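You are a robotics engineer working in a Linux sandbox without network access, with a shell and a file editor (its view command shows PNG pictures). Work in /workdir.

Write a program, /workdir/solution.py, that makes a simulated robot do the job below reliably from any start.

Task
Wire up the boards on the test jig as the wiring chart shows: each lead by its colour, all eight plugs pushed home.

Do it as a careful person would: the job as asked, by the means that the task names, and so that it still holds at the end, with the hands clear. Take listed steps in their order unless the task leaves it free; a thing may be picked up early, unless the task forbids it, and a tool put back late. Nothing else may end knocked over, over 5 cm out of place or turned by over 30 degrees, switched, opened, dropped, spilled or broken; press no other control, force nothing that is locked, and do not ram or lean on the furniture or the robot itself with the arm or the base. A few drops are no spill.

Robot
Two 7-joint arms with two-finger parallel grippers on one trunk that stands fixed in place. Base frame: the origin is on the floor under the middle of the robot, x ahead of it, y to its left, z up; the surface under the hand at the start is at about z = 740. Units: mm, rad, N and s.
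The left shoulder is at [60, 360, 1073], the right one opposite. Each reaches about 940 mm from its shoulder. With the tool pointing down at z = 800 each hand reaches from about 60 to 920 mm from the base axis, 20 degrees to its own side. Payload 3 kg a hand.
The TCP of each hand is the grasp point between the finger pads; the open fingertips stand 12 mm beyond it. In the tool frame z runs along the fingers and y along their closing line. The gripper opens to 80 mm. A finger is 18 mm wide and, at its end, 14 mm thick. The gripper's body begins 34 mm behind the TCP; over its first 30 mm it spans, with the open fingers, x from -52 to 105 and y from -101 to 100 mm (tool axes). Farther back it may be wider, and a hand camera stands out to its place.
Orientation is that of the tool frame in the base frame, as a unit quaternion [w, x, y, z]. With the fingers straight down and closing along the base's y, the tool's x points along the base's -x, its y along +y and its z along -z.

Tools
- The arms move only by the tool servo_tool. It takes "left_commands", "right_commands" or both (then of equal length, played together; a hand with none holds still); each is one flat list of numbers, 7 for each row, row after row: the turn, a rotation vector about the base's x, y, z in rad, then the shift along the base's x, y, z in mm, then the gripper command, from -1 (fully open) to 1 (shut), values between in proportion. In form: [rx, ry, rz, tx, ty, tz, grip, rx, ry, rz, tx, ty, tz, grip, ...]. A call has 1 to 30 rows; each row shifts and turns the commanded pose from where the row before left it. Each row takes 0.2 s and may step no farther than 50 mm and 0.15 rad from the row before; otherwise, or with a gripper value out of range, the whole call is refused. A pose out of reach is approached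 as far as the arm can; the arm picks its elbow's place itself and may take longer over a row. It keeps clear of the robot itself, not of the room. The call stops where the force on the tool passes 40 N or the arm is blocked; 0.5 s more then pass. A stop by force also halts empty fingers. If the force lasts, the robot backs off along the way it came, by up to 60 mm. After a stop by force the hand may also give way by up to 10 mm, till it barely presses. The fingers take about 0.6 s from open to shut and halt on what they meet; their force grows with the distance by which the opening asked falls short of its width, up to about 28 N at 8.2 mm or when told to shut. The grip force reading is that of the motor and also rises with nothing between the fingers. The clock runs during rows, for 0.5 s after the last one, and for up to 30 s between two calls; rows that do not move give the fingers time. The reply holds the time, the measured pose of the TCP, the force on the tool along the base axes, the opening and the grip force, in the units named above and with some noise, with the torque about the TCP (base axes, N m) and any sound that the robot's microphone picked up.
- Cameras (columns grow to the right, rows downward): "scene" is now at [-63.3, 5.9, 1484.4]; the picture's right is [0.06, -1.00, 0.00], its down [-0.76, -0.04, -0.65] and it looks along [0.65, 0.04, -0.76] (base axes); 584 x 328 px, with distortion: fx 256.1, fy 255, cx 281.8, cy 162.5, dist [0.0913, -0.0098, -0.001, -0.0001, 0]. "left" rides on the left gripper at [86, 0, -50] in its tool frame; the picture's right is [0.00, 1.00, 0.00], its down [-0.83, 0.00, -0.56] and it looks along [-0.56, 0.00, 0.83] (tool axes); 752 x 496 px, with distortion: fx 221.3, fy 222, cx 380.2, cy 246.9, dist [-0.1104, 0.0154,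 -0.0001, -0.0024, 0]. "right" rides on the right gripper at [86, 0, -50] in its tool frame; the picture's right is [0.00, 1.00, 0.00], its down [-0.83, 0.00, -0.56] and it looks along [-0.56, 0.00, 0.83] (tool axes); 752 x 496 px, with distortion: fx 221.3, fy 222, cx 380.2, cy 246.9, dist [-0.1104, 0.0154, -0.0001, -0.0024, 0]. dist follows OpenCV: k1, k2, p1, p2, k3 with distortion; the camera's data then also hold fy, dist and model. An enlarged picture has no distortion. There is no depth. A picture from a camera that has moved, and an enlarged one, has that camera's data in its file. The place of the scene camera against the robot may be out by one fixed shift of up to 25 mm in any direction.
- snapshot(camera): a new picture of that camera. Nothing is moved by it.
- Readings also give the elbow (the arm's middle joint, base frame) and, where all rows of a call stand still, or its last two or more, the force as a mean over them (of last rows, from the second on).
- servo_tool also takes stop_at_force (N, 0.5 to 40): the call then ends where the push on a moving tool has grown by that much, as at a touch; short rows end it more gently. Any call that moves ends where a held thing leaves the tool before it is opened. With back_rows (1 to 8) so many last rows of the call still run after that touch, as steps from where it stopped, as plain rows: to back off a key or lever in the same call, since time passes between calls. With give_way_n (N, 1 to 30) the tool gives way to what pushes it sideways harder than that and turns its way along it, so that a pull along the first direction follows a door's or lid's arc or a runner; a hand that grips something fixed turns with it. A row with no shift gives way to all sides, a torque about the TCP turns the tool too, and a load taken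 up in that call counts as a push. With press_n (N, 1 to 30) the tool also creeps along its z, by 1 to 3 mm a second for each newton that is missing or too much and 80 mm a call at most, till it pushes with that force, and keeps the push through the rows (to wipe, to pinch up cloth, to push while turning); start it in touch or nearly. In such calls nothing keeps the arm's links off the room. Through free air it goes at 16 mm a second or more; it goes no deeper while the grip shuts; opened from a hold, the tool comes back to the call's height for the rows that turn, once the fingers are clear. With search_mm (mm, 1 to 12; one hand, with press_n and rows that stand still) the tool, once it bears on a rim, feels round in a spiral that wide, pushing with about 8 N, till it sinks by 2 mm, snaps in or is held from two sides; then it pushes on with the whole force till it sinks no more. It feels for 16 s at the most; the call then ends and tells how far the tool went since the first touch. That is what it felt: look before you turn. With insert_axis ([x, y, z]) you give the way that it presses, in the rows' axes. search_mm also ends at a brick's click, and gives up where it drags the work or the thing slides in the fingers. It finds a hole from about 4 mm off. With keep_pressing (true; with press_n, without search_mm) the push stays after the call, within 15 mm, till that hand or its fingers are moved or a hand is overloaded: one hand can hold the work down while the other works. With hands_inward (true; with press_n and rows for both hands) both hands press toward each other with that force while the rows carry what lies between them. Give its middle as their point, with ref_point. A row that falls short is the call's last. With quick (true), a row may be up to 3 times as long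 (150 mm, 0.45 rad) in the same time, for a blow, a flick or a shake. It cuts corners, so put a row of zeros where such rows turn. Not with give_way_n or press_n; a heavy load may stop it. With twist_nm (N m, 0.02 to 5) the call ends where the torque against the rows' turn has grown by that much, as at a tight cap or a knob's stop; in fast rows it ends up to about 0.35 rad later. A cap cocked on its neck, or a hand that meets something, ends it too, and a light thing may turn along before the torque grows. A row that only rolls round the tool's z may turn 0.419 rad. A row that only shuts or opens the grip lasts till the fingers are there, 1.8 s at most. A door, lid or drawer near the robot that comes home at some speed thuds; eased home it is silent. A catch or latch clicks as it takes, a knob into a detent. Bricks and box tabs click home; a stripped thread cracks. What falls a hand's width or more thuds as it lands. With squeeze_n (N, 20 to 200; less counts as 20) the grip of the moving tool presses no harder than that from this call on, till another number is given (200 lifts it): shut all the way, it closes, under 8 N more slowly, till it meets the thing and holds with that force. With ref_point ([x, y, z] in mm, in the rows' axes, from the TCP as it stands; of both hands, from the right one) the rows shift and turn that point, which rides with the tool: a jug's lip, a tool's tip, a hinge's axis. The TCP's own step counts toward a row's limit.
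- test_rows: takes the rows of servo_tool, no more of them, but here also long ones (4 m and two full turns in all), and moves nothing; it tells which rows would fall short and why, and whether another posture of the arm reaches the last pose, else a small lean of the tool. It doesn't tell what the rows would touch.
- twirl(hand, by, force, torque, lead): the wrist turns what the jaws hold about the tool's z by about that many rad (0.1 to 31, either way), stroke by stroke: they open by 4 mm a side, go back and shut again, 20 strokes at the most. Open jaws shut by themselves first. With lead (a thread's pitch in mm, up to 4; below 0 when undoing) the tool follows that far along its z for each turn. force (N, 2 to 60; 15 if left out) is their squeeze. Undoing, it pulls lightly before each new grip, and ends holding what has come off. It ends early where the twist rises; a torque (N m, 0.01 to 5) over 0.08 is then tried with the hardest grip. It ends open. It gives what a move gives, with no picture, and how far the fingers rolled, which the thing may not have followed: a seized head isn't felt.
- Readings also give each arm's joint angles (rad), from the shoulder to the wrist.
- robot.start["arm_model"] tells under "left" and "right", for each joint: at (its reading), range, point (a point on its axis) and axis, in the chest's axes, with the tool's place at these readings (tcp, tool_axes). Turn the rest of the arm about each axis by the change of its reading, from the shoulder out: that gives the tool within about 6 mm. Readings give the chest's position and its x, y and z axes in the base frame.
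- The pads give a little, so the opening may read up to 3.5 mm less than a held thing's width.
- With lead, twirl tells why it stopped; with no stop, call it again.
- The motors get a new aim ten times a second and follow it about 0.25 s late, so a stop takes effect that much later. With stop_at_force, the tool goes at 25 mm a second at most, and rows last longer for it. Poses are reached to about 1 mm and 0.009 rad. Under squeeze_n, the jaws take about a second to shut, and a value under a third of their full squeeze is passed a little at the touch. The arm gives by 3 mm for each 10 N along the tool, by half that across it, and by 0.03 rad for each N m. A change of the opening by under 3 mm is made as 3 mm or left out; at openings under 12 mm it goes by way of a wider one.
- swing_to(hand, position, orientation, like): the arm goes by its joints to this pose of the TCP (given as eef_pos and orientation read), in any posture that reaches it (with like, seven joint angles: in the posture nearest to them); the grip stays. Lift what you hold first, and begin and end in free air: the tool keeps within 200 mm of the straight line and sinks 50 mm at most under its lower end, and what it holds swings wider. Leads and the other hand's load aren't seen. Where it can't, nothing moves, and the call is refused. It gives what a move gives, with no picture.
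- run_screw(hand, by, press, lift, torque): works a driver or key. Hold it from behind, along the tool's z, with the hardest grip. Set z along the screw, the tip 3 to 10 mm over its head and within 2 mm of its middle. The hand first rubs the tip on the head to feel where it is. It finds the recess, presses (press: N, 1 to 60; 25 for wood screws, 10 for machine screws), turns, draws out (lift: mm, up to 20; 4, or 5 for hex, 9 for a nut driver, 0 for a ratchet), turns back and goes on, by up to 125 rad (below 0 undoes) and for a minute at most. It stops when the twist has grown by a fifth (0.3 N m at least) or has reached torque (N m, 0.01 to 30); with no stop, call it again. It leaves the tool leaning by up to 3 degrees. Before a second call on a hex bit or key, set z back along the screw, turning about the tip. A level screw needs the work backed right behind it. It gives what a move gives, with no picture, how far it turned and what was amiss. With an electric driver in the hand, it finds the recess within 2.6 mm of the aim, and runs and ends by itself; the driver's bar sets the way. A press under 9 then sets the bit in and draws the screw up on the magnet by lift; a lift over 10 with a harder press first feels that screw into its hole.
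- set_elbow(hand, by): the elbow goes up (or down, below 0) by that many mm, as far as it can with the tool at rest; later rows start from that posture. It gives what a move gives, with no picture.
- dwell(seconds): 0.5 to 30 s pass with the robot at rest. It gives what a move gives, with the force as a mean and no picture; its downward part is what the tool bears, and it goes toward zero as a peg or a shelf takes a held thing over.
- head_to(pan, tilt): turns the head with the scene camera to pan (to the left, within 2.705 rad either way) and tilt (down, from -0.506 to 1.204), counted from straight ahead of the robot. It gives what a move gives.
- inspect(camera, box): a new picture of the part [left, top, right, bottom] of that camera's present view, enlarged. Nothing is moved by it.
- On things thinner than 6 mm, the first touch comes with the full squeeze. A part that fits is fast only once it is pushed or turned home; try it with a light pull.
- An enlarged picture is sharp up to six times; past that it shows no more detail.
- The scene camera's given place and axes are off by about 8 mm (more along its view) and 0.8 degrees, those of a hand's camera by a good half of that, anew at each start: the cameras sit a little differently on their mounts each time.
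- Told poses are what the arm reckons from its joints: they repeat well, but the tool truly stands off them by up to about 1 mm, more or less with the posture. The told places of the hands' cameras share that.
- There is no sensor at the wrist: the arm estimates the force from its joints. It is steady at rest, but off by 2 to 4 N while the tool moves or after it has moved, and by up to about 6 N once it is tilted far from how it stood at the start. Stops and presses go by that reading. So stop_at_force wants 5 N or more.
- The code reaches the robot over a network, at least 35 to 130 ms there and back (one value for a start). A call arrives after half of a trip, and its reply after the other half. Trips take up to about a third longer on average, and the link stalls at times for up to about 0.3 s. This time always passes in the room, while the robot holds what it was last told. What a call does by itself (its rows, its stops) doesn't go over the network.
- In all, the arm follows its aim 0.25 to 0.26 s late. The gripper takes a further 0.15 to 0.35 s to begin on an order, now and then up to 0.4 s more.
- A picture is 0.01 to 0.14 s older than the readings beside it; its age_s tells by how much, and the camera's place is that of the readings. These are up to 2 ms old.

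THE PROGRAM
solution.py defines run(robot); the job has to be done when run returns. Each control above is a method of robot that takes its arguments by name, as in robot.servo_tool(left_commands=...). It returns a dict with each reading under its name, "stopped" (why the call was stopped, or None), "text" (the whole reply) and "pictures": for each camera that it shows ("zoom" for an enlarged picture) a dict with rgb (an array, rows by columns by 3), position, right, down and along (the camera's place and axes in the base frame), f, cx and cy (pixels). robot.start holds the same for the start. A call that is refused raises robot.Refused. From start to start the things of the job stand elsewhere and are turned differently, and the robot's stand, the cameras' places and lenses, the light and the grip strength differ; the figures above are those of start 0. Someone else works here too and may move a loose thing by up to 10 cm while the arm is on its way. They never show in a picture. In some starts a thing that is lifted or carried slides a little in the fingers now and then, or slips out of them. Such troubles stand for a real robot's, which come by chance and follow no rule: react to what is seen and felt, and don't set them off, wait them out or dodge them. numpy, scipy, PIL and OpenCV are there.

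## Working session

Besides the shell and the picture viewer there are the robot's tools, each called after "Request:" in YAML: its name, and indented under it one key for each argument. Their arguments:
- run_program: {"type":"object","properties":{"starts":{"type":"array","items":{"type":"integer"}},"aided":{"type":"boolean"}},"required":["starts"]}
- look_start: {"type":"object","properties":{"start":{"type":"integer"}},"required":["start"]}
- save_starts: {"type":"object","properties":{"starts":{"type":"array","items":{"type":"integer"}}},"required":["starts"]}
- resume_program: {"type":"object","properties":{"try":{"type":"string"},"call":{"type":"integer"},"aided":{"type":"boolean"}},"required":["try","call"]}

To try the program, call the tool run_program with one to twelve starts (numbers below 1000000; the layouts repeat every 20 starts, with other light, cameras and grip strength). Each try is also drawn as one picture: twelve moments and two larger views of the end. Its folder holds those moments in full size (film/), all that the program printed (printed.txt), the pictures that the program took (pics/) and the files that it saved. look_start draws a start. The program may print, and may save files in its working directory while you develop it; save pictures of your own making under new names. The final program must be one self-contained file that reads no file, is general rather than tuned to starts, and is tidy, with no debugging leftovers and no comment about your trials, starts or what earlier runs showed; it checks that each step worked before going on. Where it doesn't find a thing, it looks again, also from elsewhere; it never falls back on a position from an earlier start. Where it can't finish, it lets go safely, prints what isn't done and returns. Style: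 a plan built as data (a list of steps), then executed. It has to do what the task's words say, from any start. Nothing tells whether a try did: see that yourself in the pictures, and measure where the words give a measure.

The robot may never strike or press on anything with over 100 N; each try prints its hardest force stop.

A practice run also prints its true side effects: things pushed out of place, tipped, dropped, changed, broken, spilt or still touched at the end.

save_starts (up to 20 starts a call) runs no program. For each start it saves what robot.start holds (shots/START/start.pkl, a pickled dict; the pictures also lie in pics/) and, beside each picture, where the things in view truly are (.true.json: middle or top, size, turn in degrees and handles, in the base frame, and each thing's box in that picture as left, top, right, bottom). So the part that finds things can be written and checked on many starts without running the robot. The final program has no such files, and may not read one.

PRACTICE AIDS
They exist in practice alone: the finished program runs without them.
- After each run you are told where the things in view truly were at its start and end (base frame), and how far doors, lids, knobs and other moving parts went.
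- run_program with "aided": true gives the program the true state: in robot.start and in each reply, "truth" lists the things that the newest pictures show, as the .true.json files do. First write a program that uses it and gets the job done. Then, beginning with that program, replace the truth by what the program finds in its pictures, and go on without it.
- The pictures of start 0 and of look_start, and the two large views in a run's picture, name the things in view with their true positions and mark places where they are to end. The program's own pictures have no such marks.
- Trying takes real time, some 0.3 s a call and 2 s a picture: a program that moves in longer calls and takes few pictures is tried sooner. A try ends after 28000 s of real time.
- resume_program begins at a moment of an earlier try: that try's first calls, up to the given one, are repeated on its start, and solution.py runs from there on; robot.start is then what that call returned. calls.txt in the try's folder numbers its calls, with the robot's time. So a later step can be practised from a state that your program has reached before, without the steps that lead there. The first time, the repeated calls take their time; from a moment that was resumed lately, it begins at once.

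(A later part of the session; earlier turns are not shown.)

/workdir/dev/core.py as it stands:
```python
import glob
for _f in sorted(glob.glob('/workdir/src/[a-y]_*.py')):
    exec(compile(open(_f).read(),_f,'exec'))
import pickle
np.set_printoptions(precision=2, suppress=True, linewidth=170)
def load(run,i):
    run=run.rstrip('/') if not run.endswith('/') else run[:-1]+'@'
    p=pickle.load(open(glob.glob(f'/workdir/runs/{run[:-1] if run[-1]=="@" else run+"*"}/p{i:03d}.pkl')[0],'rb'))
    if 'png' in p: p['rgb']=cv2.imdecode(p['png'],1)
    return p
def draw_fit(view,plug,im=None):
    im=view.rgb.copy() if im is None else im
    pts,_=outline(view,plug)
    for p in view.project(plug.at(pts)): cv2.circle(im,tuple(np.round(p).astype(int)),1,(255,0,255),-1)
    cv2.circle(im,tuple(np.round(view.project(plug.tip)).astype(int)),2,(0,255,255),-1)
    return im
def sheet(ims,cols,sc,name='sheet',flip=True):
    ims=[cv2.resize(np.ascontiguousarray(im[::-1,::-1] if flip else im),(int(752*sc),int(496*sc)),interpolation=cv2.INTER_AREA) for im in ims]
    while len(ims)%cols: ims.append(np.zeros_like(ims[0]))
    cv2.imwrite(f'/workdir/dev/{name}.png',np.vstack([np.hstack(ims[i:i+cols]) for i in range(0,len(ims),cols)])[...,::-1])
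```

```bash
cd /workdir && cat src/f_handle.py
```

```text
# ---------------------------------------------------------------- handling a plug

def look_from_both_sides(hand, plug):
    hand.set_opening(80, wait=False)
    views = []
    for side in (1, -1):
        hand.put_eye(plug.place + turned(plug.yaw) @ [-40.0, 65.0 * side, 125.0], hand.wrist_yaw(plug.yaw))
        views.append(hand.look(box_round(plug.at([-15.0, 0.0, 0.0]), plug.axes, [55, 45, 15])))
    return views


def measure_lying(hand, plug):
    """A plug on the table as it lies now, and the views that show it."""
    views = look_from_both_sides(hand, plug)
    guesses = [found for _, found in lying_plugs(views[-1], hand.jig, plug.colour)
               if np.linalg.norm(found.place - plug.place) < 20] + [plug]
    raised = [guesses[0].moved([0, 0, up, 0, dip, 0]) for up, dip in ((5, 0), (4, 0.2), (4, -0.2), (10, 0))]
    plug, agreement = best_fit(views, guesses + raised, [5, 5, 4, 0.2, 0.2, 0.2])
    if agreement < 0.45:
        raise Trouble(f"the {plug.colour} plug is not where it was seen")
    return plug, views


def measure_socketed(hand, letter, colour):
    """The plug whose pin is in a socket (None if there is none), and the views that show it."""
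    seated = hand.jig.seated(letter, colour)
    views = look_from_both_sides(hand, seated)
    guesses = [seated.moved([-out, 0, 0, 0, 0, 0]) for out in (0, 4, 8, 12)]
    plug, agreement = best_fit(views, guesses, [5, 2, 2, 0.1, 0.1, 0.1])
    return (plug if agreement > 0.45 and in_socket(hand.jig, plug, letter) else None), views


def in_socket(jig, plug, letter):
    depth, left, up = jig.local(plug.tip)
    return depth > 0.5 and np.hypot(left - SOCKETS[letter][0], up) < 4


def is_home(jig, plug, letter):
    """A plug that is home sits flush against its socket, though it has a little play sideways."""
    tail = [-BODY_LENGTH / 2 - SLEEVE_LENGTH, 0.0, 0.0]
    depth, left, up = (plug.at(tail) - jig.seated(letter, plug.colour).at(tail)) @ jig.axes
    return depth > -HOME_SLACK[0] and np.hypot(left, up) < HOME_SLACK[1]


def hover(hand, plug, views):
    """Stand over a plug, ready to take it. Gives the plug, looked at once more, and its surroundings."""
    hand.set_opening(plug.width + 2 * FINGER_GAP, wait=False)
    over = np.append(plug.place[:2], hand.jig.table + CARRY_HEIGHT + 8)
    hand.go((over, hand.wrist_yaw(plug.yaw)), rest=2)
    view = hand.look(box_round(plug.at([-15.0, 0.0, 0.0]), plug.axes, [45, 40, 15]))
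    again, agreement = fit_plug([view], plug, [3, 3, 0.5, 0.02, 0.02, 0.1])
    if agreement < 0.35 or np.linalg.norm(again.place - plug.place) > 3:
        raise Trouble(f"the {plug.colour} plug has moved")
    plug, _ = fit_plug(views + [view], plug, [3, 3, 3, 0.2, 0.2, 0.2])
    return plug, Surroundings(views + [view], hand.jig, plug)


def take(hand, plug, grip, lean=0.0):
    """Come down round a plug and shut the fingers on it."""
    along, lift = grip
    yaw = hand.wrist_yaw(plug.yaw)
    pitch = float(np.clip(lean + plug.pitch * (abs(plug.pitch) > 0.06), -MOST_PITCH, MOST_PITCH))
    place = plug.at([along, 0.0, 0.0]) + turned(yaw, pitch)[:, 2] * lift
    place[2] = max(place[2], hand.jig.table + FINGERTIP + 1.2 + FINGER_WIDTH / 2 * abs(pitch))
    hand.go((np.append(place[:2], hand.jig.table + CARRY_HEIGHT), yaw, pitch))
    hand.go((place + 14 * UP, yaw, pitch), stop_at_force=TOUCH_FORCE - 3)
    hand.shift(place - hand.place, rest=1, stop_at_force=TOUCH_FORCE - 3)
    if hand.place[2] > place[2] + 3.5:
        raise Trouble(f"the fingers met something over the {plug.colour} plug")
    hand.set_opening(0)
    least = plug.width - 3 if along > -BODY_LENGTH / 2 else 1.0
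    if not least < hand.opening < plug.width + 1.2:
        raise Trouble(f"the fingers did not shut on the {plug.colour} plug alone")
    hand.held = Plug(plug.colour, plug.place, turned(hand.angles[0], plug.pitch)).within(hand)
    hand.held.place[1] = 0.0


def release(hand):
    """Open the fingers a little, and wide once they are over the other plugs, so that nothing rides up in them."""
    if hand.grip > 0.9:
        hand.set_opening(hand.opening + 2 * FINGER_GAP + 1)
        hand.shift(17 * UP)
        hand.set_opening(50)
    hand.held = None
    hand.rise(hand.jig.table + CARRY_HEIGHT + 20)


def level_pitch(hand):
    """The tool's pitch at which the held plug lies level."""
    return hand.angles[1] - hand.held.out_of(hand).pitch


def carry(hand, place):
    """Lift the held plug over the others, and bring the TCP over a place with the plug facing the jig."""
    height = hand.jig.table + CARRY_HEIGHT
    hand.go((np.append(hand.place[:2], height), *hand.angles[:2]),
            (np.append(place[:2], height), hand.jig.yaw, np.clip(level_pitch(hand), -MOST_PITCH, MOST_PITCH)),
            stop_at_force=TOUCH_FORCE)


def put_down(hand):
    """Lay the held plug on the table, clear of the jig, and let go of it."""
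    jig = hand.jig
    overhang = jig.local(hand.held.out_of(hand).tip)[0] + 30
    if overhang > 0:
        hand.shift(-overhang * jig.axes[:, 0], stop_at_force=TOUCH_FORCE)
    drop = min(hand.held.out_of(hand).place[2] - BODY_HEIGHT / 2, hand.place[2] - FINGERTIP - 1) - jig.table
    hand.shift(-(drop - 0.5) * UP, stop_at_force=TOUCH_FORCE - 4)
    release(hand)


def sight_held(hand, also):
    """See how the plug sits in the fingers, in a picture that holds some other points too."""
    guess = hand.held.out_of(hand)
    if hand.opening < guess.width - 3:
        raise Trouble(f"the {guess.colour} plug has slipped from the fingers")
    view = hand.look(np.vstack([box_round(guess.place, guess.axes, [30, 16, 12]), also]))
    view.masks = colour_masks(view.rgb, leeway=1.0)

    def beside_fingers(points):
        local = (points - hand.place) @ hand.axes
        return (local[:, 0] > FINGER_WIDTH / 2 + 1.5) | (np.abs(local[:, 1]) < guess.width / 2 - 1.5)

    guesses = [guess.moved([along, 0, up, 0, dip, 0])
               for dip in (0, 0.25, -0.25, 0.5, -0.5) for along, up in ((0, 0), (-5, 0), (5, 0), (0, -4))]
    plug, agreement = best_fit([view], guesses, [6, 1, 5, 0.01, 0.2, 0.01], beside_fingers)
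    if agreement < 0.55:
        raise Trouble(f"the {guess.colour} plug was not made out in the fingers")
    hand.held = plug.within(hand)
    return view


def aim(hand, tip):
    """The stop at which the held plug lies along the sockets' axis with its tip at a place."""
    pitch = level_pitch(hand)
    if abs(pitch) > MOST_PITCH + 0.05:
        raise Trouble(f"the {hand.held.colour} plug sits askew in the fingers")
    return tip - fingers_down(hand.jig.yaw, pitch) @ hand.held.tip, hand.jig.yaw, pitch


def sight_hole(hand, letter):
    """Hold the plug some way before its socket, and see both in one picture. Gives the hole's place."""
    jig, hole = hand.jig, hand.jig.hole(letter)
    hand.go(aim(hand, hole - 26 * jig.axes[:, 0]), rest=2, stop_at_force=TOUCH_FORCE)
    view = sight_held(hand, box_round(hole, jig.axes, [1, 18, 14]))
    seen = [view.on_plane(pixel, hole, jig.axes[:, 0]) for pixel, _, _ in find_holes(view, hole[2], jig.yaw)]
    return min((place for place in seen if np.linalg.norm(place - hole) < 3.5),
               key=lambda place: np.linalg.norm(place - hole), default=hole)


def line_up(hand, hole):
    """Bring the plug's tip just before a hole."""
    forward = hand.jig.axes[:, 0]
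    hand.go(aim(hand, hole - 13 * forward), rest=1, stop_at_force=TOUCH_FORCE)
    sight_held(hand, [hole])
    for standoff in (8.0, 3.5):
        hand.go(aim(hand, hole - standoff * forward), rest=1)
    if (hand.held.place @ fingers_down())[0] < FINGER_WIDTH / 2 - BODY_LENGTH / 2 + 0.8:
        raise Trouble(f"the {hand.held.colour} plug sits too far back in the fingers")


def standing_out(hand):
    """How far the held plug's body is from the sockets' faces."""
    return hand.held.pin - hand.jig.local(hand.held.out_of(hand).tip)[0]


def push(hand):
    """Feel the held plug into the hole before it and press it home; True if it was heard to snap."""
    heard = ""
    for force in SEATING_FORCES:
        heard += hand.send([[0.0] * 6] * 2, press_n=force, search_mm=3.0, insert_axis=hand.jig.axes[:, 0].tolist())
        if "snap" in heard and standing_out(hand) < 0.8 or standing_out(hand) > hand.held.pin - 2:
            break
    return "snap" in heard


def withdraw(hand):
    """Draw the held plug straight back till its tip is clear of the jig."""
    hand.shift((standing_out(hand) - hand.held.pin - 15) * hand.jig.axes[:, 0], pace=4.0, stop_at_force=30.0)
    if hand.stopped:
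        raise Trouble(f"the {hand.held.colour} plug did not come out")


def insert(hand, letter):
    """Push the held plug home from before its socket; after a miss, draw back and aim anew."""
    for attempt in range(4):
        line_up(hand, sight_hole(hand, letter))
        if push(hand) or attempt > 1 and standing_out(hand) < 1:
            return
        withdraw(hand)
    raise Trouble(f"the {hand.held.colour} plug did not go into {letter}")
```

```bash
cd /workdir && cat src/c_plug.py src/d_find.py
```

```text
# ---------------------------------------------------------------- seeing the leads

def colour_masks(rgb, leeway=0.0):
    """For each lead, the pixels that have its colour; with leeway up to 1, also washed-out ones."""
    smooth = cv2.GaussianBlur(rgb.astype(np.float32), (0, 0), 0.8)
    hue, saturation, value = cv2.split(cv2.cvtColor(smooth, cv2.COLOR_RGB2HSV))
    masks = {}
    for colour, lead in LEADS.items():
        masks[colour] = ((hue >= lead["hue"][0] - 3 * leeway) & (hue <= lead["hue"][1])
                         & (saturation > lead["vivid"] - 0.11 * leeway) & (saturation * value > 11 - 3 * leeway))
    return masks


@dataclass
class Plug:
    """The middle of a plug's body and its axes: x toward the pin, z up."""
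    colour: str
    place: np.ndarray
    axes: np.ndarray

    @property
    def yaw(self):
        return heading(self.axes[:, 0])

    @property
    def pitch(self):
        return float(np.arcsin(self.axes[2, 0]))

    @property
    def width(self):
        return LEADS[self.colour]["width"]

    @property
    def pin(self):
        return LEADS[self.colour]["pin"]

    @property
    def tip(self):
        return self.at([BODY_LENGTH / 2 + self.pin, 0.0, 0.0])

    def at(self, points):
        return self.place + np.asarray(points, float) @ self.axes.T

    def moved(self, step):
        """The plug shifted by step[:3] and turned by step[3:], in its own axes."""
        return Plug(self.colour, self.at(step[:3]), self.axes @ Rotation.from_rotvec(step[3:]).as_matrix())

    def within(self, frame):
        """The plug as told in a frame that has a place and axes."""
        return Plug(self.colour, (self.place - frame.place) @ frame.axes, frame.axes.T @ self.axes)

    def out_of(self, frame):
        return Plug(self.colour, frame.place + frame.axes @ self.place, frame.axes @ self.axes)

    def parts(self):
        """Points on its body, its sleeve and the start of its cord, in its own axes."""
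        around = np.linspace(0, 2 * np.pi, 24, endpoint=False)
        ring = np.stack([np.zeros(24), np.cos(around), np.sin(around)], 1)
        ball = np.concatenate([ring * np.cos(a) + [np.sin(a), 0, 0] for a in np.linspace(-np.pi / 2, np.pi / 2, 13)])
        core = np.array([BODY_LENGTH, self.width, BODY_HEIGHT]) / 2 - BODY_ROUNDING
        corners = np.array([[x, y, z] for x in (-1, 1) for y in (-1, 1) for z in (-1, 1)])
        body = np.concatenate([c * core + BODY_ROUNDING * ball[np.all(ball * c > -1e-6, 1)] for c in corners])
        rear = np.array([-BODY_LENGTH / 2, 0, 0])
        end = rear - [SLEEVE_LENGTH, 0, 0]
        sleeve = np.concatenate([rear + SLEEVE_RADII[0] * ring, end + SLEEVE_RADII[1] * ring])
        cord = np.concatenate([end + CORD_RADIUS * ring, end - [12, 0, 0] + 1.4 * CORD_RADIUS * ring])
        return body, sleeve, cord


def outline(view, plug):
    """Points along a plug's outline in a view (in the plug's axes) and their outward normals."""
    parts = plug.parts()
    pixels = [view.project(plug.at(part)).astype(np.float32) for part in parts]
    hulls = [cv2.convexHull(p, returnPoints=False)[:, 0] for p in pixels]
    scale = view.scale(plug.place)
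    points, normals = [], []
    for k in (0, 1):
        ring = np.append(hulls[k], hulls[k][0])
        edges = np.diff(pixels[k][ring], axis=0)
        lengths = np.hypot(*edges.T) + 1e-9
        run = np.append(0, np.cumsum(lengths))
        marks = np.arange(0.3, run[-1] - 1e-3, 0.7 * scale)
        edge = np.searchsorted(run, marks) - 1
        share = ((marks - run[edge]) / lengths[edge])[:, None]
        point = parts[k][ring[edge]] * (1 - share) + parts[k][ring[edge + 1]] * share
        pixel = view.project(plug.at(point))
        normal = edges[edge][:, ::-1] * [1, -1] / lengths[edge, None]
        normal *= np.sign(np.sum(normal * (pixel - pixels[k].mean(0)), 1))[:, None]
        clear = [all(cv2.pointPolygonTest(pixels[o][hulls[o]], tuple(p), True) < -0.6 * scale
                     for o in range(3) if o != k) for p in pixel]
        points.append(point[clear])
        normals.append(normal[clear])
    return np.concatenate(points), np.concatenate(normals)


def find_edges(view, plug, points, normals, reach):
    """How far along its normal each outline point lies from the colour's edge; NaN where there is none."""
    scale = view.scale(plug.place)
    band = max(int(0.8 * scale), 3)
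    steps = np.arange(-int(reach * scale) - band - 3, int(reach * scale) + band + 4)
    lines = (view.project(plug.at(points))[:, None] + steps[:, None] * normals[:, None]).astype(np.float32)

    def along(image):
        return cv2.remap(image.astype(np.float32), lines[..., 0], lines[..., 1], cv2.INTER_LINEAR,
                         borderValue=float("nan"))

    own, rgb = along(view.masks[plug.colour]), along(view.rgb)
    other = along(sum(mask for colour, mask in view.masks.items() if colour != plug.colour))
    total = np.cumsum(np.nan_to_num(own, nan=0.5), 1)
    at = np.arange(band + 3, len(steps) - band - 3)
    fall = (2 * total[:, at] - total[:, at - band] - total[:, at + band]) / band
    best = np.argmax(fall - 0.25 * np.abs(steps[at]) / steps[-1], 1)
    found = np.full(len(points), np.nan)
    for i, k in enumerate(at[best]):
        if fall[i, best[i]] < 0.7 or not other[i, k:k + band + 1].mean() < 0.5:
            continue
        profile = rgb[i, k - 5:k + 7]
        chroma = profile - profile.mean(1, keepdims=True)
        inside, outside = chroma[:2].mean(0), chroma[-2:].mean(0)
        share = (chroma - outside) @ (inside - outside) / (np.sum((inside - outside) ** 2) + 1e-6)
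        found[i] = steps[k] - 5.5 + np.clip(share, 0, 1).sum()
    return found


def fit_plug(views, guess, slack, usable=None):
    """Fit a plug's outline to the views. slack is how far it may lie from the guess in each of its
    six ways; usable(points) picks the outline points that count. Gives the plug and the share of
    its outline that was found in place.
    """
    slack = np.asarray(slack, float)
    step, agreement = np.zeros(6), 0.0
    for reach in (4.0, 4.0, 2.0, 1.5, 1.0, 0.8):
        plug, edges = guess.moved(step), []
        for view in views:
            points, normals = outline(view, plug)
            keep = view.shows(plug.at(points), 3)
            if usable is not None:
                keep &= usable(plug.at(points))
            points, normals = points[keep], normals[keep]
            if len(points) < 12:
                return guess, 0.0
            offsets = find_edges(view, plug, points, normals, reach)
            target = np.sum(view.project(plug.at(points)) * normals, 1) + offsets
            edges.append((view, points, normals, target))

        def misses(values):
            trial = guess.moved(values)
            return np.concatenate([(np.sum(view.project(trial.at(points)) * normals, 1) - target) / view.scale(plug.place)
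                                   for view, points, normals, target in edges])

        def residuals(values):
            miss = np.nan_to_num(misses(values))
            soft = np.sign(miss) * np.sqrt(np.log1p((miss / (0.2 * reach)) ** 2)) * 0.2 * reach
            return np.concatenate([soft / 0.5, values / slack])

        step = least_squares(residuals, step, x_scale=[1, 1, 1, 0.05, 0.05, 0.05], max_nfev=15).x
        tolerance = 0.35 + 0.7 / views[0].scale(plug.place)
        agreement = float(np.mean(np.abs(np.nan_to_num(misses(step), nan=9.0)) < tolerance))
    return guess.moved(step), agreement


def best_fit(views, guesses, slack, usable=None):
    """The best of the fits from several guesses; a good one ends the search."""
    fits = []
    for guess in guesses:
        fits.append(fit_plug(views, guess, slack, usable))
        if fits[-1][1] > 0.85:
            break
    return max(fits, key=lambda fit: fit[1])


def plug_stencils(width, yaw, spacing):
    """Weights for where a plug heading along yaw shows its colour from above, and for where it doesn't."""
    span = np.arange(-24, 25) * spacing
    ahead, left = np.meshgrid(span, span, indexing="ij")
    x, y = ahead * np.cos(yaw) + left * np.sin(yaw), np.abs(left * np.cos(yaw) - ahead * np.sin(yaw))
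    body = (np.abs(x) < BODY_LENGTH / 2) & (y < width / 2)
    tail = (x < -BODY_LENGTH / 2) & (x > -32) & (y < 3)
    beside = (x > -28) & (x < 20) & (y > width / 2 + 4) & (y < width / 2 + 9)
    before = (x > 20) & (x < 32) & (y < width / 2)
    return 0.7 * body / body.sum() + 0.3 * tail / tail.sum(), 0.7 * beside / beside.sum() + 0.4 * before / before.sum()


def table_grid(jig, height, spacing):
    """Points over the table in front of the jig; rows run ahead and columns to the left."""
    ahead, left = np.meshgrid(np.arange(-340.0, -10.0, spacing), np.arange(-440.0, 440.0, spacing), indexing="ij")
    return jig.middle + np.stack([ahead, left, np.full_like(left, height - HOLE_HEIGHT)], -1) @ jig.axes.T


def lying_plugs(view, jig, colour):
    """The plugs of one colour that a view shows on the table, as (likeness, plug), the likeliest first."""
    spacing, yaws = 1.5, np.linspace(-np.pi, np.pi, 36, endpoint=False)
    grid = table_grid(jig, BODY_HEIGHT / 2, spacing)
    own = view.sample(view.masks[colour].astype(np.float32), grid)
    covered = view.sample(sum(view.masks.values()).astype(np.float32), grid)
    stencils = [plug_stencils(LEADS[colour]["width"], yaw, spacing) for yaw in yaws]
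    scores = np.array([cv2.filter2D(own + 0.4 * (covered - own), -1, inside) - cv2.filter2D(own, -1, outside)
                       for inside, outside in stencils])
    best, found = scores.max(0), []
    while best.max() > 0.6 and len(found) < 4:
        cell = np.unravel_index(best.argmax(), best.shape)
        guess = Plug(colour, grid[cell], turned(jig.yaw + yaws[scores[:, cell[0], cell[1]].argmax()]))
        plug, agreement = fit_plug([view], guess, [5, 5, 1, 0.05, 0.05, 0.2])
        if best[cell] + agreement > 1.15:
            found.append((best[cell] + agreement, plug))
        along, across, _ = np.moveaxis(np.abs((grid - guess.place) @ guess.axes), -1, 0)
        best[(along < 28) & (across < 13)] = 0
    return sorted(found, key=lambda pair: -pair[0])


def shows_colour(view, plug):
    """The share of a plug's body at which a view has the plug's colour."""
    along, across = np.meshgrid(np.linspace(-13, 7, 11), np.linspace(-4, 4, 5))
    points = plug.at(np.stack([along, across, np.zeros_like(along)], -1))
    return float(view.sample(view.masks[plug.colour].astype(np.float32), points).mean())


class Surroundings:
    """The points round a plug, in its axes, that cords take up, and those that other plugs or the jig do.

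    A point counts as taken where every view shows a lead at it, and two agree on the colour.
    """

    def __init__(self, views, jig, plug):
        local = np.stack(np.meshgrid(np.arange(-57.0, 15.0), np.arange(-38.0, 39.0), np.arange(-5.0, 36.0)), -1)
        local = local.reshape(-1, local.shape[2], 3)
        points = plug.at(local)
        votes, bulk, covered = dict.fromkeys(LEADS, 0), dict.fromkeys(LEADS, 0), True
        for view in views:
            scale = view.scale(plug.place)
            masks = {colour: mask.astype(np.float32) for colour, mask in view.masks.items()}
            covered &= view.sample(cv2.erode(sum(masks.values()), disc(1.4 * scale)), points) > 0.5
            for colour, mask in masks.items():
                votes[colour] += view.sample(mask, points) > 0.5
                bulk[colour] += view.sample(cv2.morphologyEx(mask, cv2.MORPH_OPEN, disc(11.5 * scale)), points) > 0.5
        beyond_itself = np.abs(local[..., 1]) > np.where(local[..., 0] < -25, 9, plug.width / 2 + 2)
        votes[plug.colour] *= beyond_itself
        bulk[plug.colour] *= beyond_itself
        ahead, _, up = np.moveaxis(jig.local(points), -1, 0)
        self.half_width = plug.width / 2
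        self.cords = local[covered & (np.max(list(votes.values()), 0) >= 2)]
        self.solids = local[covered & (np.max(list(bulk.values()), 0) >= 2) | (ahead > np.where(up < -10, -11, -1))]

    def in_the_way(self, points, grip, beside):
        """How many of the points lie over the fingertips of a grip, up to some way beside the plug."""
        along, lift = grip
        return int(np.sum((np.abs(points[:, 0] - along) < FINGER_WIDTH / 2 + 0.5) & (points[:, 2] > lift - FINGERTIP + 1)
                          & (np.abs(points[:, 1]) < self.half_width + beside)))

    def hindrance(self, grip):
        """Below 1 a grip can be made. Fingertips may press a cord aside or down, if they stop above it."""
        span = FINGER_GAP + FINGER_THICKNESS + 1
        hard = self.in_the_way(self.solids, grip, span) + self.in_the_way(self.cords, grip, FINGER_GAP - 1)
        pressed = self.in_the_way(self.cords, grip, span)
        soft = min(pressed / 4000, 0.5) if grip[1] > FINGERTIP - 3 else min(pressed / 12, 1.0)
        return max(hard - 5, 0) / 20 + soft

    def freest(self, grips):
        return min(grips, key=lambda grip: self.hindrance(grip) + 0.02 * grips.index(grip))

    @property
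    def cord_behind(self):
        """Whether the plug's shoulders would hook a cord if it were drawn backward."""
        return np.sum((self.cords[:, 0] < -BODY_LENGTH / 2) & (np.abs(self.cords[:, 1]) < self.half_width + 1)) > 20
```

```bash
cd /workdir && cat src/e_hand.py dev/t12.py dev/dbg.py dev/steps.py dev/multi.py
```

```text
# ---------------------------------------------------------------- the robot

class Rig:
    """The robot and its latest readings."""

    def __init__(self, robot):
        self.robot = robot
        self.readings = robot.start
        self.hands = {name: Hand(self, name) for name in SIDE}
        self.active = self.hands["left"]

    def zoom(self, camera, whole, points, mount=None):
        """An enlarged picture that holds the points; whole is the camera's full view as it stands."""
        pixels = whole.project(np.reshape(points, (-1, 3)))
        size = np.array(whole.rgb.shape[1::-1])
        low = np.clip(pixels.min(0), 0, size - 40)
        high = np.clip(pixels.max(0), low + 30, size)
        reply = self.robot.inspect(camera=camera, box=[int(v) for v in (*low, *high)])
        return View(reply["pictures"]["zoom"], mount)

    def take_turn(self, hand):
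        """Clear the way for one hand."""
        for other in self.hands.values():
            if other is not hand:
                other.park()
        self.active = hand
        return hand


class Hand:
    """One arm with its gripper and camera, and the jig as that arm measures it."""

    def __init__(self, rig, name):
        self.rig, self.name, self.side = rig, name, SIDE[name]
        self.mount, self.jig = np.zeros(6), None
        self.grip, self.yaw, self.held = -1.0, 0.0, None
        self.lens = rig.readings["pictures"][name]
        told = View(self.lens)
        self.eye, self.eye_axes = (told.place - self.place) @ self.axes, self.axes.T @ told.axes

    @property
    def place(self):
        return np.array(self.rig.readings[self.name + "_eef_pos"], float)

    @property
    def axes(self):
        return Rotation.from_quat(np.roll(self.rig.readings[self.name + "_orientation"], -1)).as_matrix()

    @property
    def angles(self):
        """Yaw, pitch and roll; the yaw is counted on past half a turn."""
        roll, dip, yaw = Rotation.from_matrix(self.axes @ fingers_down().T).as_euler("xyz")
        return np.array([self.yaw + wrapped(yaw - self.yaw), -dip, roll])

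    @property
    def opening(self):
        return self.rig.readings[self.name + "_opening"]

    @property
    def stopped(self):
        return self.rig.readings["stopped"]

    @property
    def shoulder(self):
        return np.array([SHOULDER[0], SHOULDER[1] * self.side])

    def spare_reach(self, place):
        return REACH - np.linalg.norm(place[..., :2] - self.shoulder, axis=-1)

    def wrist_yaw(self, yaw):
        """The same heading, counted from the middle of the wrist's range."""
        middle = -0.9 * self.side
        return middle + wrapped(yaw - middle)

    def ease(self, plug):
        """How well the hand gets at a plug; below zero it doesn't."""
        spare_turn = WRIST_RANGE - abs(self.wrist_yaw(plug.yaw) + 0.9 * self.side)
        return min(self.spare_reach(plug.place) + MOST_LEAN * REACH_PER_LEAN, 400 * spare_turn)

    def lean_for(self, place):
        return float(np.clip((15 - self.spare_reach(place)) / REACH_PER_LEAN, 0.0, MOST_LEAN))

    def send(self, rows, **options):
        """Play rows of turn and shift; gives the reply's text."""
        text = ""
        for first in range(0, len(rows), 30):
            commands = [float(v) for row in rows[first:first + 30] for v in (*row, self.grip)]
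            self.rig.readings = self.rig.robot.servo_tool(**{self.name + "_commands": commands}, **options)
            self.yaw = self.angles[0]
            text += self.rig.readings["text"]
            if self.stopped:
                break
        return text

    def go(self, *stops, pace=45.0, rest=0, **options):
        """Move freely through stops of (place, yaw) or (place, yaw, pitch), then stand for rest rows."""
        place, angles, axes, rows = self.place, self.angles, self.axes, []
        for target, yaw, *pitch in stops:
            change = np.array([yaw, pitch[0] if pitch else 0.0, 0.0]) - angles
            count = int(np.ceil(max(np.linalg.norm(target - place) / pace, np.abs(change).sum() / 0.14, 1)))
            for _ in range(count):
                angles = angles + change / count
                before, axes = axes, turned(*angles) @ fingers_down()
                rows.append([*Rotation.from_matrix(axes @ before.T).as_rotvec(), *(target - place) / count])
            place = target
        self.yaw = (self.yaw + angles[0]) / 2
        self.send(rows + [[0.0] * 6] * rest, **options)
        if self.stopped:
            raise Trouble(f"the {self.name} hand was stopped: {self.stopped}")

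    def shift(self, by, pace=45.0, rest=0, **options):
        """Move along a line on which the hand may meet something; gives the reply's text."""
        count = max(int(np.ceil(np.linalg.norm(by) / pace)), 1)
        return self.send([[0.0, 0.0, 0.0, *np.asarray(by) / count]] * count + [[0.0] * 6] * rest, **options)

    def set_opening(self, width, wait=True):
        self.grip = float(np.clip(1 - width / 40, -1, 1))
        if wait:
            self.send([[0.0] * 6] * 3)

    def rise(self, height):
        if self.place[2] < height - 3:
            self.shift((height - self.place[2]) * UP, pace=30.0)

    def swing(self, place, orientation, joints):
        self.rig.readings = self.rig.robot.swing_to(hand=self.name, position=[float(v) for v in place],
                                                    orientation=list(orientation), like=[float(v) for v in joints])
        self.yaw = self.angles[0]

    def tuck_elbow(self):
        """High in free air, swing the elbow a little inward, away from whatever stands beside the bench."""
        joints = np.array(self.rig.readings[self.name + "_joint angles"], float)
        swivel = joints[2] + 0.25 * self.side
        if abs(swivel) > 0.2 and self.place[2] > TABLE_Z + 180:
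            joints[[0, 2]] += swivel, -swivel
            self.swing(self.place, self.rig.readings[self.name + "_orientation"], joints)

    def park(self):
        """Stand high beside the work, in a posture like the one at the start."""
        if np.linalg.norm(self.place - PARKING[self.name]) > 10:
            self.rise(TABLE_Z + 200)
            self.yaw /= 2
            self.swing(PARKING[self.name], [0.0, 0.0, 1.0, 0.0], self.rig.robot.start[self.name + "_joint angles"])

    def put_eye(self, eye, yaw=0.0, pitch=0.0):
        """Bring the camera to a place, or as near as the arm and the room allow, and let it come to rest."""
        place = eye - fingers_down(yaw, pitch) @ self.eye
        if self.jig is not None:
            ahead, left, _ = self.jig.local(place + HAND_CORNERS @ turned(yaw).T).T
            place -= self.jig.axes @ [max(ahead.max() - ROOM_AHEAD, 0.0),
                                      max(left.max() - ROOM_ASIDE, 0.0) + min(left.min() + ROOM_ASIDE, 0.0), 0.0]
        place[:2] += (place[:2] - self.shoulder) * min(self.spare_reach(place), 0.0) / REACH
        self.go((place, yaw, pitch), rest=2)
        self.tuck_elbow()

    def look(self, points):
        axes = self.axes @ self.eye_axes
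        whole = dict(self.lens, position=self.place + self.axes @ self.eye,
                     right=axes[:, 0], down=axes[:, 1], along=axes[:, 2])
        return self.rig.zoom(self.name, View(whole, self.mount), points, self.mount)


def box_round(middle, axes, half):
    """The corners and edge middles of a box."""
    signs = np.array([[x, y, z] for x in (-1, 0, 1) for y in (-1, 0, 1) for z in (-1, 1)])
    return middle + (signs * half) @ axes.T


def find_jig(hand):
    """Look along the bench for the row of sockets; gives a first jig and the sightings."""
    height = TABLE_Z + HOLE_HEIGHT
    for x, y, z in ((350, 70, 950), (450, 0, 920), (280, 140, 930), (520, 100, 960)):
        eye = np.array([x, y * hand.side, z], float)
        hand.put_eye(eye, pitch=0.4)
        sightings = []
        for left in (150.0, -150.0):
            view = hand.look(box_round(np.array([x + 360, left + y * hand.side / 2, height]), np.eye(3), [130, 170, 15]))
            sightings.append((view, find_holes(view, height)))
        holes = [hole for _, holes in sightings for hole in holes if hole[2][0] < x + 650]
        jig = match_row(holes, view.place) if len(holes) > 4 else None
        if jig is not None:
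            return jig, sightings
    raise Trouble("the jig was not found")


def calibrate(hand):
    """Measure the jig, and how the hand's camera sits on its mount, from views with different turns."""
    hand.set_opening(80, wait=False)
    jig, sightings = find_jig(hand)
    views = [(0.0, 0.45, 170, 150), (0.55, 0.2, 160, 150), (0.0, 0.0, 140, 130), (-0.55, 0.2, 160, 130),
             (-0.4, 0.35, 190, 60), (0.4, 0.35, 190, 60), (0.0, 0.2, 190, 200)]
    for count, (yaw, pitch, distance, left) in enumerate(views, 1):
        target = jig.at(0.0, left * hand.side)
        along = fingers_down(jig.yaw + yaw, pitch) @ hand.eye_axes[:, 2]
        hand.put_eye(target - distance * along, jig.yaw + yaw, pitch)
        view = hand.look(box_round(target, jig.axes, [10, 0.75 * distance, 15]))
        sightings.append((view, find_holes(view, jig.middle[2], jig.yaw)))
        if count >= 4:
            found, mount, agreeing = adjust(sightings, jig, np.zeros(6))
            if sum(n >= 3 for n in agreeing[2:]) >= 4:
                hand.jig, hand.mount = found, mount
                return
    raise Trouble(f"the {hand.name} camera could not be calibrated on the jig")


def read_wiring(rig):
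    """Read the chart with the head's camera, failing that with a hand's."""
    hand = rig.hands["right"]
    jig = hand.jig
    corners = chart_sheet(jig, 20.0)
    hand.park()
    whole = View(rig.robot.snapshot(camera="scene")["pictures"]["scene"])
    wiring = read_chart(rig.zoom("scene", whole, corners), jig)
    for back, left in ((280, 0), (340, -70), (240, 50)):
        if wiring is None:
            hand.put_eye(jig.at(-back, left, 210), jig.yaw, 0.6)
            wiring = read_chart(hand.look(corners), jig)
    if wiring is None:
        raise Trouble("the wiring chart could not be read")
    return wiring


exec(open('/workdir/dev/core.py').read())
import sys,os
W={'A':'yellow','C':'yellow','D':'orange','E':'orange','H':'blue','J':'blue','G':'green','K':'green'}
class R: pass
runs={}
for d in sorted(glob.glob('/workdir/runs/01[239]_*')+glob.glob('/workdir/runs/020_*')): runs[int(d.split('start')[1])%20]=d
ims=[]; COL=dict(yellow=(200,180,0),orange=(255,100,0),blue=(0,60,255),green=(0,160,0))
for s,d in sorted(runs.items()):
    r=R(); r.start=pickle.load(open(f'/workdir/shots/{s}/start.pkl','rb'))
    job=Job(Rig(r),W); h=job.rig.active=job.rig.hands['right']
    if not os.path.exists(f'bench{s}.pkl'):
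        ps=[p for p in (load(d.split('/')[-1]+'/',i) for i in range(12,22)) if p['tag']=='survey'][:2]
        h.jig=Jig(*ps[0]['jig']); it=iter([View(p,p['mount']) for p in ps]*4)
        h.put_eye=h.set_opening=lambda *a,**k:None; h.look=lambda pts:next(it)
        pickle.dump(survey(job),open(f'bench{s}.pkl','wb'))
    b=pickle.load(open(f'bench{s}.pkl','rb'))
    import copy; b0=copy.deepcopy(b); plan=[]
    while b.loose:
        st=make_plan(job,b)[0]; plan.append(st); job.rig.active=st.hand; c=st.plug.colour
        if st.action is move_aside: job.set_aside[st.letter]+=1; b.loose[st.letter]=Plug(c,st.spot,b.jig.axes)
        else:
            del b.loose[st.letter]; b.socketed[st.letter]=b.jig.seated(st.letter,c)
            if all(p.colour!=c for p in b.loose.values()): b.clutter[c]=hanging_loop(job,b.jig,c)
    b=b0
    txt=' '.join(('~' if st.action is move_aside else '')+st.letter for st in plan); print(s,len(b.loose),txt)
    im=np.full((330,720,3),255,np.uint8); P=lambda p:tuple(int(v) for v in (360-b.jig.local(p)[1],-b.jig.local(p)[0]))
    for c in LEADS:
        for p in hanging_loop(job,b.jig,c): cv2.circle(im,P(p),1,COL[c],-1)
        for p in b.clutter[c]: cv2.circle(im,P(p),2,COL[c],-1)
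    for st in plan:
        if st.spot is not None: cv2.arrowedLine(im,P(st.plug.place),P(st.spot),(0,0,0),2)
    cv2.putText(im,f'{s}: {txt}',(5,320),0,0.9,(0,0,0),2); ims.append(cv2.resize(im,None,fx=0.45,fy=0.45,interpolation=cv2.INTER_AREA))
while len(ims)%4: ims.append(ims[0]*0)
cv2.imwrite('sheet.png',np.vstack([np.hstack(ims[i:i+4]) for i in range(0,len(ims),4)])[...,::-1])


# ---- development only
import pickle as _pk, time as _tm, sys as _sys
np.set_printoptions(precision=1, suppress=True, linewidth=200)
_N=[0]; _LOG=open('log.txt','w'); _SUM=[]
def _p(*a):
    print(*a,file=_LOG,flush=True)
_print=print
def print(*a,**k):
    if 'file' in k: return _print(*a,**k)
    _print(*a); _p('##',*a)
def _pl(p): return f'{p.colour} {p.place} y{np.degrees(p.yaw):.0f} p{np.degrees(p.pitch):.0f}' if p is not None else None
def _wrap():
    oz=Rig.zoom
    def zoom(self,camera,whole,points,mount=None):
        v=oz(self,camera,whole,points,mount); _N[0]+=1
        f=_sys._getframe(1); tag=f.f_back.f_code.co_name if f.f_code.co_name=='look' else f.f_code.co_name
        p=dict(v.picture); p['png']=cv2.imencode('.png',p.pop('rgb'))[1]
        p.update(cam=camera,tag=tag,mount=mount,truth=self.robot.last_truth,state={k:x for k,x in self.readings.items() if k not in('pictures','text','truth','arm_model')},
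                 jig=None if camera=='scene' or self.hands[camera].jig is None else (self.hands[camera].jig.middle,self.hands[camera].jig.yaw))
        _pk.dump(p,open(f'p{_N[0]:03d}.pkl','wb')); _p(f'  [pic {_N[0]} {camera} {tag} call {self.robot.calls} t {self.readings["clock"]}]')
        return v
    Rig.zoom=zoom
    G=globals()
    def hook(name,after=None,before=None):
        f=G[name]
        def g(*a,**k):
            if before: before(*a,**k)
            out=f(*a,**k)
            if after: after(out,*a,**k)
            return out
        g.__name__=name; G[name]=g
    hook('best_fit',lambda o,*a,**k:_p('    fit',_pl(o[0]),f'{o[1]:.2f}'))
    hook('hover',lambda o,h,p,v:_p('    hover',_pl(o[0]),np.array([o[1].hindrance(g) for g in BODY_GRIPS+TAIL_GRIPS]),o[1].cord_behind))
    hook('take',lambda o,h,p,g,l=0:_p('    took',g,round(l,2),h.place,h.opening))
    hook('sight_held',lambda o,h,a:_p('    held',h.held.place@fingers_down(),f'pitch {np.degrees(h.held.out_of(h).pitch-h.angles[1]):.1f}'))
    hook('sight_hole',lambda o,h,l:_p('    hole off',o-h.jig.hole(l)))
    hook('line_up',lambda o,h,hole:(setattr(h,'hole',hole),_p('    lined up',(h.held.out_of(h).tip-hole)@h.jig.axes)))
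    hook('push',lambda o,h:(_p('    push',o,h.held.colour,(h.held.out_of(h).tip-h.hole)@h.jig.axes),o or _SUM.append('miss')))
    hook('measure_socketed',lambda o,h,l,c:_p('    socket',l,None if o[0] is None else (h.jig.local(o[0].at([-25,0,0]))-[-40,SOCKETS[l][0],0],is_home(h.jig,o[0],l))))
    hook('calibrate',lambda o,h:_p('    jig',h.jig,h.mount[:3],np.degrees(h.mount[3:])))
    hook('survey',lambda b,j:_p('  survey',''.join(b.socketed),{l:(b.jig.local(p.place)[:2].round().tolist(),round(np.degrees(p.yaw))) for l,p in b.loose.items()}))
    hook('make_plan',lambda o,j,b:_p('  plan',' '.join(s.action.__name__[:2]+s.letter+s.hand.name[0] for s in o)))
    for n,c in (('plug_in',''),('move_aside','~'),('make_sure','?')):
        hook(n,before=lambda j,s,n=n,c=c:(_p('STEP',n,s.letter,s.hand.name,_pl(s.plug),s.spot,'call',j.rig.robot.calls),_SUM.append(c+s.letter)))
    hook('pull_clear',before=lambda *a:(_p('    PULL'),_SUM.append('pull')))
_wrap()
class _Spy:
    def __init__(s,r): s.r=r; s.start=r.start; s.Refused=r.Refused; s.last_truth=None; s.calls=0; s.t=0; s.elbow=0
    def __getattr__(s,n):
        f=getattr(s.r,n)
        def g(**k):
            out=f(**k); s.calls+=1
            if out.get('truth'): s.last_truth=out['truth']
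            if n!='inspect' and 'left_elbow' in out: s.elbow=max(getattr(s,'elbow',0),out['left_elbow'][1])
            if n=='swing_to': _p('  [swing',k['hand'],out[k['hand']+'_joint angles'],out[k['hand']+'_elbow'],out['stopped'],']')
            if 'leant' in out['text']: _SUM.append('LEANT')
            if 'pop' in out['text']: _SUM.append('POP')
            if n=='servo_tool':
                s.t=out['clock']
                h='left' if 'left_commands' in k else 'right'
                ex=[l[:110] for l in out['text'].split('\n') if l and not l.startswith(('left','right','chest','head','clock','truth','hardest','stops so'))]
                if ex or out['stopped']: _p('  [call',s.calls,h,out[h+'_eef_pos'],'F',out[h+'_force'],'open',out[h+'_opening'],ex,']')
            return out
        return g
_run=run
def run(robot):
    s=_Spy(robot)
    try: _run(s)
    finally: print(' '.join(_SUM),'| t',s.t,'pics',_N[0],'elbow',s.elbow)
import sys,re
# list steps with the ids of the right-half survey picture before and the hover picture
out=[];last=None
for l in open(f'/workdir/runs/{sys.argv[1]}/log.txt'):
    m=re.match(r' +\[pic (\d+) (\w+) (\w+)',l)
    if m:
        if m[3]=='survey': last=(int(m[1])-1,int(m[1]))
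        if m[3]=='hover': hv=m[1]
    m=re.match(r'STEP (\w+) (\w) (\w+)',l)
    if m and m[1]!='make_sure': cur=f'{m[1][:4]} {m[2]} {m[3][0]} sv{last}'
    m=re.match(r' +hover \w+ (\[.*?\]) (y\S+) (p\S+) \[(.*)\] (\w+)',l)
    if m: print(cur,'hv',hv,m[2],m[3],' '.join(m[4].split()),m[5])
    if l.startswith('##') or 'PULL' in l or 'pop' in l: print('     ',l.strip()[:60])
import sys,pickle,numpy as np,cv2
# multi.py cols scale run:ids run:ids ...
cols,sc=int(sys.argv[1]),float(sys.argv[2]); ims=[]
for a in sys.argv[3:]:
    run,ids=a.split(':')
    for i in ids.split(','):
        p=pickle.load(open(f'/workdir/runs/{run}/p{int(i):03d}.pkl','rb')); im=cv2.imdecode(p['png'],1)
        if p['cam']!='scene': im=im[::-1,::-1]
        im=cv2.resize(im,(int(752*sc),int(496*sc)),interpolation=cv2.INTER_AREA).copy()
        cv2.putText(im,f"{run[4:]} {i} {p['tag'][:8]}",(5,16),0,0.5,(255,0,255),1); ims.append(im)
while len(ims)%cols: ims.append(np.zeros_like(ims[0]))
cv2.imwrite('/workdir/dev/sheet.png',np.vstack([np.hstack(ims[i:i+cols]) for i in range(0,len(ims),cols)])[...,::-1])
```

```bash
cd /workdir && cat src/b_jig.py; cat dev/ed.py; ls dev; ls runs | tail -30; df -h . | tail -1; nproc
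```

```text
# ---------------------------------------------------------------- seeing the jig

@dataclass
class Jig:
    """The middle of the row of holes, and the heading along which plugs go in."""
    middle: np.ndarray
    yaw: float

    @property
    def axes(self):
        return turned(self.yaw)

    @property
    def table(self):
        return self.middle[2] - HOLE_HEIGHT

    def at(self, ahead, left, up=0.0):
        return self.middle + self.axes @ np.array([ahead, left, up])

    def local(self, points):
        return (points - self.middle) @ self.axes

    def hole(self, letter):
        return self.at(0.0, SOCKETS[letter][0])

    def seated(self, letter, colour):
        """A plug as it sits when it is home."""
        return Plug(colour, self.at(-BODY_LENGTH / 2, SOCKETS[letter][0]), self.axes)


def find_holes(view, height, yaw=0.0):
    """Dark spots with a socket's shape and size, as (pixel, kind, place)."""
    grey = cv2.GaussianBlur(view.rgb.astype(np.float32).mean(2), (0, 0), 0.7) + 4
    middle = view.on_plane(np.array(grey.shape[::-1]) / 2, height * UP, UP)
    size = int(np.clip(12 * view.scale(middle), 7, 121))
    darkness = grey / cv2.morphologyEx(grey, cv2.MORPH_CLOSE, np.ones((size, size), np.uint8))
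    face = turned(yaw)
    holes = []
    for level in (0.42, 0.55, 0.68):
        count, labels, stats, centres = cv2.connectedComponentsWithStats((darkness < level).astype(np.uint8))
        for i in range(1, count):
            left, top, wide, high, area = stats[i]
            pixel = centres[i]
            cut = min(left, top, grey.shape[1] - left - wide, grey.shape[0] - top - high) < 2
            if cut or area < 8 or any(np.hypot(*(pixel - h[0])) < max(wide, high) / 2 for h in holes):
                continue
            place = view.on_plane(pixel, height * UP, UP)
            if not 30 < (place - view.place) @ view.axes[:, 2] < 900:
                continue
            rows, columns = np.nonzero(labels[top:top + high, left:left + wide] == i)
            spread = np.cov(columns, rows) + np.eye(2) / 12
            if area < 0.91 * 4 * np.pi * np.sqrt(np.linalg.det(spread)):
                continue
            to_face = np.linalg.pinv((view.project(place + face.T[1:]) - pixel).T)
            extent = 4 * np.sqrt(np.diag(to_face @ spread @ to_face.T))
            misfit = {kind: np.abs(np.log(extent / known)).max() for kind, known in HOLE_SIZE.items()}
            kind = min(misfit, key=misfit.get)
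            if misfit[kind] < 0.35:
                holes.append((pixel, kind, place))
    return holes


def match_row(holes, eye):
    """The jig whose row of sockets explains most of the holes seen from eye, or None."""
    places = np.array([hole[2] for hole in holes])
    offsets = np.array([offset for offset, _ in SOCKETS.values()])
    alike = np.array([[(kind == "flat") == (hole[1] == "flat") for hole in holes] for _, kind in SOCKETS.values()])
    best, jig = 4.2, None
    for i, j in permutations(range(len(holes)), 2):
        step = places[i] - places[j]
        length = np.linalg.norm(step)
        if length < 150 or step[1] < 0.85 * length:
            continue
        spans = np.abs((offsets[:, None] - offsets) / length - 1) < 0.12
        for a, b in zip(*np.nonzero(spans & alike[:, [i]] & alike[:, j])):
            along = step / (offsets[a] - offsets[b])
            row = places[j] + np.outer(offsets - offsets[b], along)
            miss = np.where(alike, np.linalg.norm(row[:, None] - places, axis=2), np.inf).min(1)
            score = np.clip(1 - (miss / 4.5) ** 2, 0, None).sum()
            if score > best:
                middle = eye + (places[j] - offsets[b] * along - eye) / np.linalg.norm(along)
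                best, jig = score, Jig(middle, heading(along) - np.pi / 2)
    return jig


def adjust(sightings, jig, mount):
    """Fit the jig's place and the camera's mount to the holes seen in several views.

    Gives the jig, the mount and, for each view, the number of holes that agree with them.
    """
    def pair_up(view, holes, gate):
        pairs = []
        for letter, (_, kind) in SOCKETS.items():
            pixel = view.project(jig.hole(letter))
            alike = [h[0] for h in holes if (h[1] == "flat") == (kind == "flat")]
            near = min(alike, key=lambda p: np.hypot(*(p - pixel)), default=None)
            if near is not None and np.hypot(*(near - pixel)) < gate * view.scale(jig.hole(letter)):
                pairs.append((letter, near))
        return pairs

    def residuals(values):
        trial = Jig(values[6:9], values[9])
        out = [values[:3] / 15, values[3:6] / 0.025, [(values[8] - TABLE_Z - HOLE_HEIGHT) / 1.5]]
        for (view, _), pairs in zip(sightings, paired):
            view.remount(values[:6])
            for letter, pixel in pairs:
                hole = trial.hole(letter)
                out.append((view.project(hole) - pixel) / (0.5 + 0.25 * view.scale(hole)))
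        return np.concatenate(out)

    for gate in (14.0, 4.0, 1.5):
        for view, _ in sightings:
            view.remount(mount)
        paired = [pair_up(view, holes, gate) for view, holes in sightings]
        start = np.concatenate([mount, jig.middle, [jig.yaw]])
        values = least_squares(residuals, start, loss="soft_l1", x_scale=[1] * 3 + [0.005] * 3 + [1] * 3 + [0.005]).x
        mount, jig = values[:6], Jig(values[6:9], values[9])
    for view, _ in sightings:
        view.remount(mount)
    return jig, mount, [len(pair_up(view, holes, 1.0)) for view, holes in sightings]


# ---------------------------------------------------------------- reading the chart

def chart_sheet(jig, spacing):
    """A grid of points over the place behind the jig where the chart leans; rows run downward."""
    left, up = np.meshgrid(np.arange(330.0, -330.0, -spacing), np.arange(240.0, 20.0, -spacing))
    return jig.middle + np.stack([115 + up / 3, left, up], -1) @ jig.axes.T


def line_ends(mask):
    """The columns at which the largest U-shaped line in a mask has its two upper ends, or None."""
    count, labels, stats, _ = cv2.connectedComponentsWithStats(mask.astype(np.uint8))
    for i in sorted(range(1, count), key=lambda i: -stats[i, 4]):
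        left, top, wide, high, area = stats[i]
        if min(wide, high) < 22 or area > 0.65 * wide * high:
            continue
        shape = labels[top:top + high, left:left + wide] == i
        filled = np.flatnonzero(shape[:high // 2].any(0))
        legs = np.split(filled, np.flatnonzero(np.diff(filled) > 5) + 1)
        if len(legs) == 2 and all(len(leg) < 20 for leg in legs):
            return [left + leg[0] + np.nonzero(shape[:high // 2, leg[0]:leg[-1] + 1])[1].mean() for leg in legs]
    return None


def read_chart(view, jig):
    """For each colour, the two sockets that its line joins on the chart; None if that is not clear.

    The chart draws the row of sockets to scale, so the lines' ends are matched against that row.
    """
    masks = colour_masks(view.sample(view.rgb, chart_sheet(jig, 1.0)))
    ends = {colour: line_ends(mask) for colour, mask in masks.items()}
    if None in ends.values():
        return None
    columns = np.concatenate(list(ends.values()))
    letters = list(SOCKETS)
    row = -np.array([offset for offset, _ in SOCKETS.values()])
    fits = np.array([[kind == LEADS[colour]["kind"] for _, kind in SOCKETS.values()] for colour in ends for _ in "ab"])
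    readings = set()
    for scale in np.arange(0.4, 0.9, 0.005):
        for anchor in row[fits[0]]:
            drawn = columns[0] + scale * (row - anchor)
            nearest = np.where(fits, np.abs(columns[:, None] - drawn), np.inf).argmin(1)
            curve = np.polyfit(row[nearest], columns, 2) if len(set(nearest)) == 8 else None
            if curve is not None and abs(curve[0]) < 1.5e-4 * scale and \
                    np.abs(np.polyval(curve, row[nearest]) - columns).max() < 7 * scale:
                readings.add(tuple(nearest))
    if len(readings) != 1:
        return None
    nearest = readings.pop()
    return {colour: (letters[nearest[2 * k]], letters[nearest[2 * k + 1]]) for k, colour in enumerate(ends)}


def sub(f,a,b):
    f='/workdir/'+f; s=open(f).read(); assert a in s,(f,a[:60]); open(f,'w').write(s.replace(a,b))
def between(f,a,b,new):
    f='/workdir/'+f; s=open(f).read(); i=s.index(a); j=s.index(b,i) if b else len(s); open(f,'w').write(s[:i]+new+s[j:])
A,B,C,D,E_,F,G,DB='src/a_head.py','src/b_jig.py','src/c_plug.py','src/d_find.py','src/e_hand.py','src/f_handle.py','src/g_plan.py','dev/dbg.py'
ba1.py
ba2.py
bench0.pkl
bench1.pkl
bench10.pkl
bench11.pkl
bench12.pkl
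bench13.pkl
bench14.pkl
bench15.pkl
bench16.pkl
bench17.pkl
bench18.pkl
bench19.pkl
bench2.pkl
bench3.pkl
bench4.pkl
bench5.pkl
bench6.pkl
bench7.pkl
bench8.pkl
bench9.pkl
col.py
core.py
dbg.py
e1.py
e2.py
e3.py
e4.py
e5.py
ed.py
log.sh
m0.png
m1.png
mk.sh
mont.py
multi.py
paths.py
sheet.png
sheet.py
slips.py
steps.py
t1.py
t10.py
t11.py
t12.py
t2.py
t3.py
t4.py
t5.py
t6.py
t7.py
t8.py
t9.py
trace.py
u.py
xlib.py
013_start7
014_start1
015_start1
016_start1
017_start1
018_start12
019_start10
019_start11
019_start12
019_start14
019_start18
019_start4
019_start8
019_start9
020_start15
020_start16
020_start17
020_start19
020_start26
020_start27
020_start31
020_start33
021_start24
021_start25
021_start30
021_start36
021_start37
021_start39
021_start46
021_start51
/dev/vda        252G  5.5G   76G   7% /
2
```

```bash
cd /workdir/dev && time python3 t12.py; for r in 021_start37 021_start39 021_start36 021_start24 021_start25; do echo == $r; cat ../runs/$r/printed.txt | tail -3 | cut -c1-300; done
```

```text
0 8 ~G J H G K E D C A
1 8 ~G J H G K A C D E
2 8 ~G J H A C D E G K
3 8 ~G J H G K E D C A
4 8 ~G J H A C D E K G
5 8 ~G J H G K ~D A C D E
6 8 ~G ~K J H G K E D C A
7 8 ~G J H G K E D C A
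8 8 ~G J H D E C A G K
9 8 ~G J H G K E D C A
10 8 ~G J H G K E D C A
11 8 ~G J H G K ~C E D C A
12 8 J H G K E D C A
13 8 G K J H E D C A
14 8 ~G J H G K E D C A
15 8 ~J G K H J E D C A
16 8 ~J G K J H ~A ~C E D C A
17 8 D E C A ~G H J G K
18 8 ~G J H G K E D C A
19 8 D E C A ~G H J G K
== 021_start37
Taking stock again: the right hand was stopped: stopped in row 1 (right hand): the force on the tool changed by as much as was asked; the commanded pose now lies on the row's line, as far along as the tool got
Not done: blue in J
D E C A ~G H J pull J pull POP J ~H pull H J pull J J pull J G K ?K ?H POP ?K ?H ?G ?E ?D ?C ?A | t 711.1 pics 145 elbow 372.1
== 021_start39
All eight plugs are home.
~J G K E pull A C D E H J pull POP J H ?K ?J ?H ?G ?E ?D ?C ?A | t 578.6 pics 109 elbow 372.0
== 021_start36
Taking stock again: the right hand was stopped: stopped in row 3 (right hand): the force on the tool changed by as much as was asked; the commanded pose now lies on the row's line, as far along as the tool got
All eight plugs are home.
~J ~H G K ~A pull ~C E D C A J H H pull H ?K ?J ?H ?G POP ?K ?J ?H ?G ?E ?D ?C ?A | t 651.1 pics 130 elbow 389.1
== 021_start24
All eight plugs are home.
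~G J H pull H A C D E K G ?K ?J ?H ?G ?E ?D ?C ?A | t 471.2 pics 97 elbow 371.0
== 021_start25
All eight plugs are home.
~J K G ~D A C H J D E ?A ?C ?D ?E ?G ?H ?J ?K | t 505.7 pics 97 elbow 372.9
real	0m26.032s
user	0m24.604s
sys	0m1.545s
```

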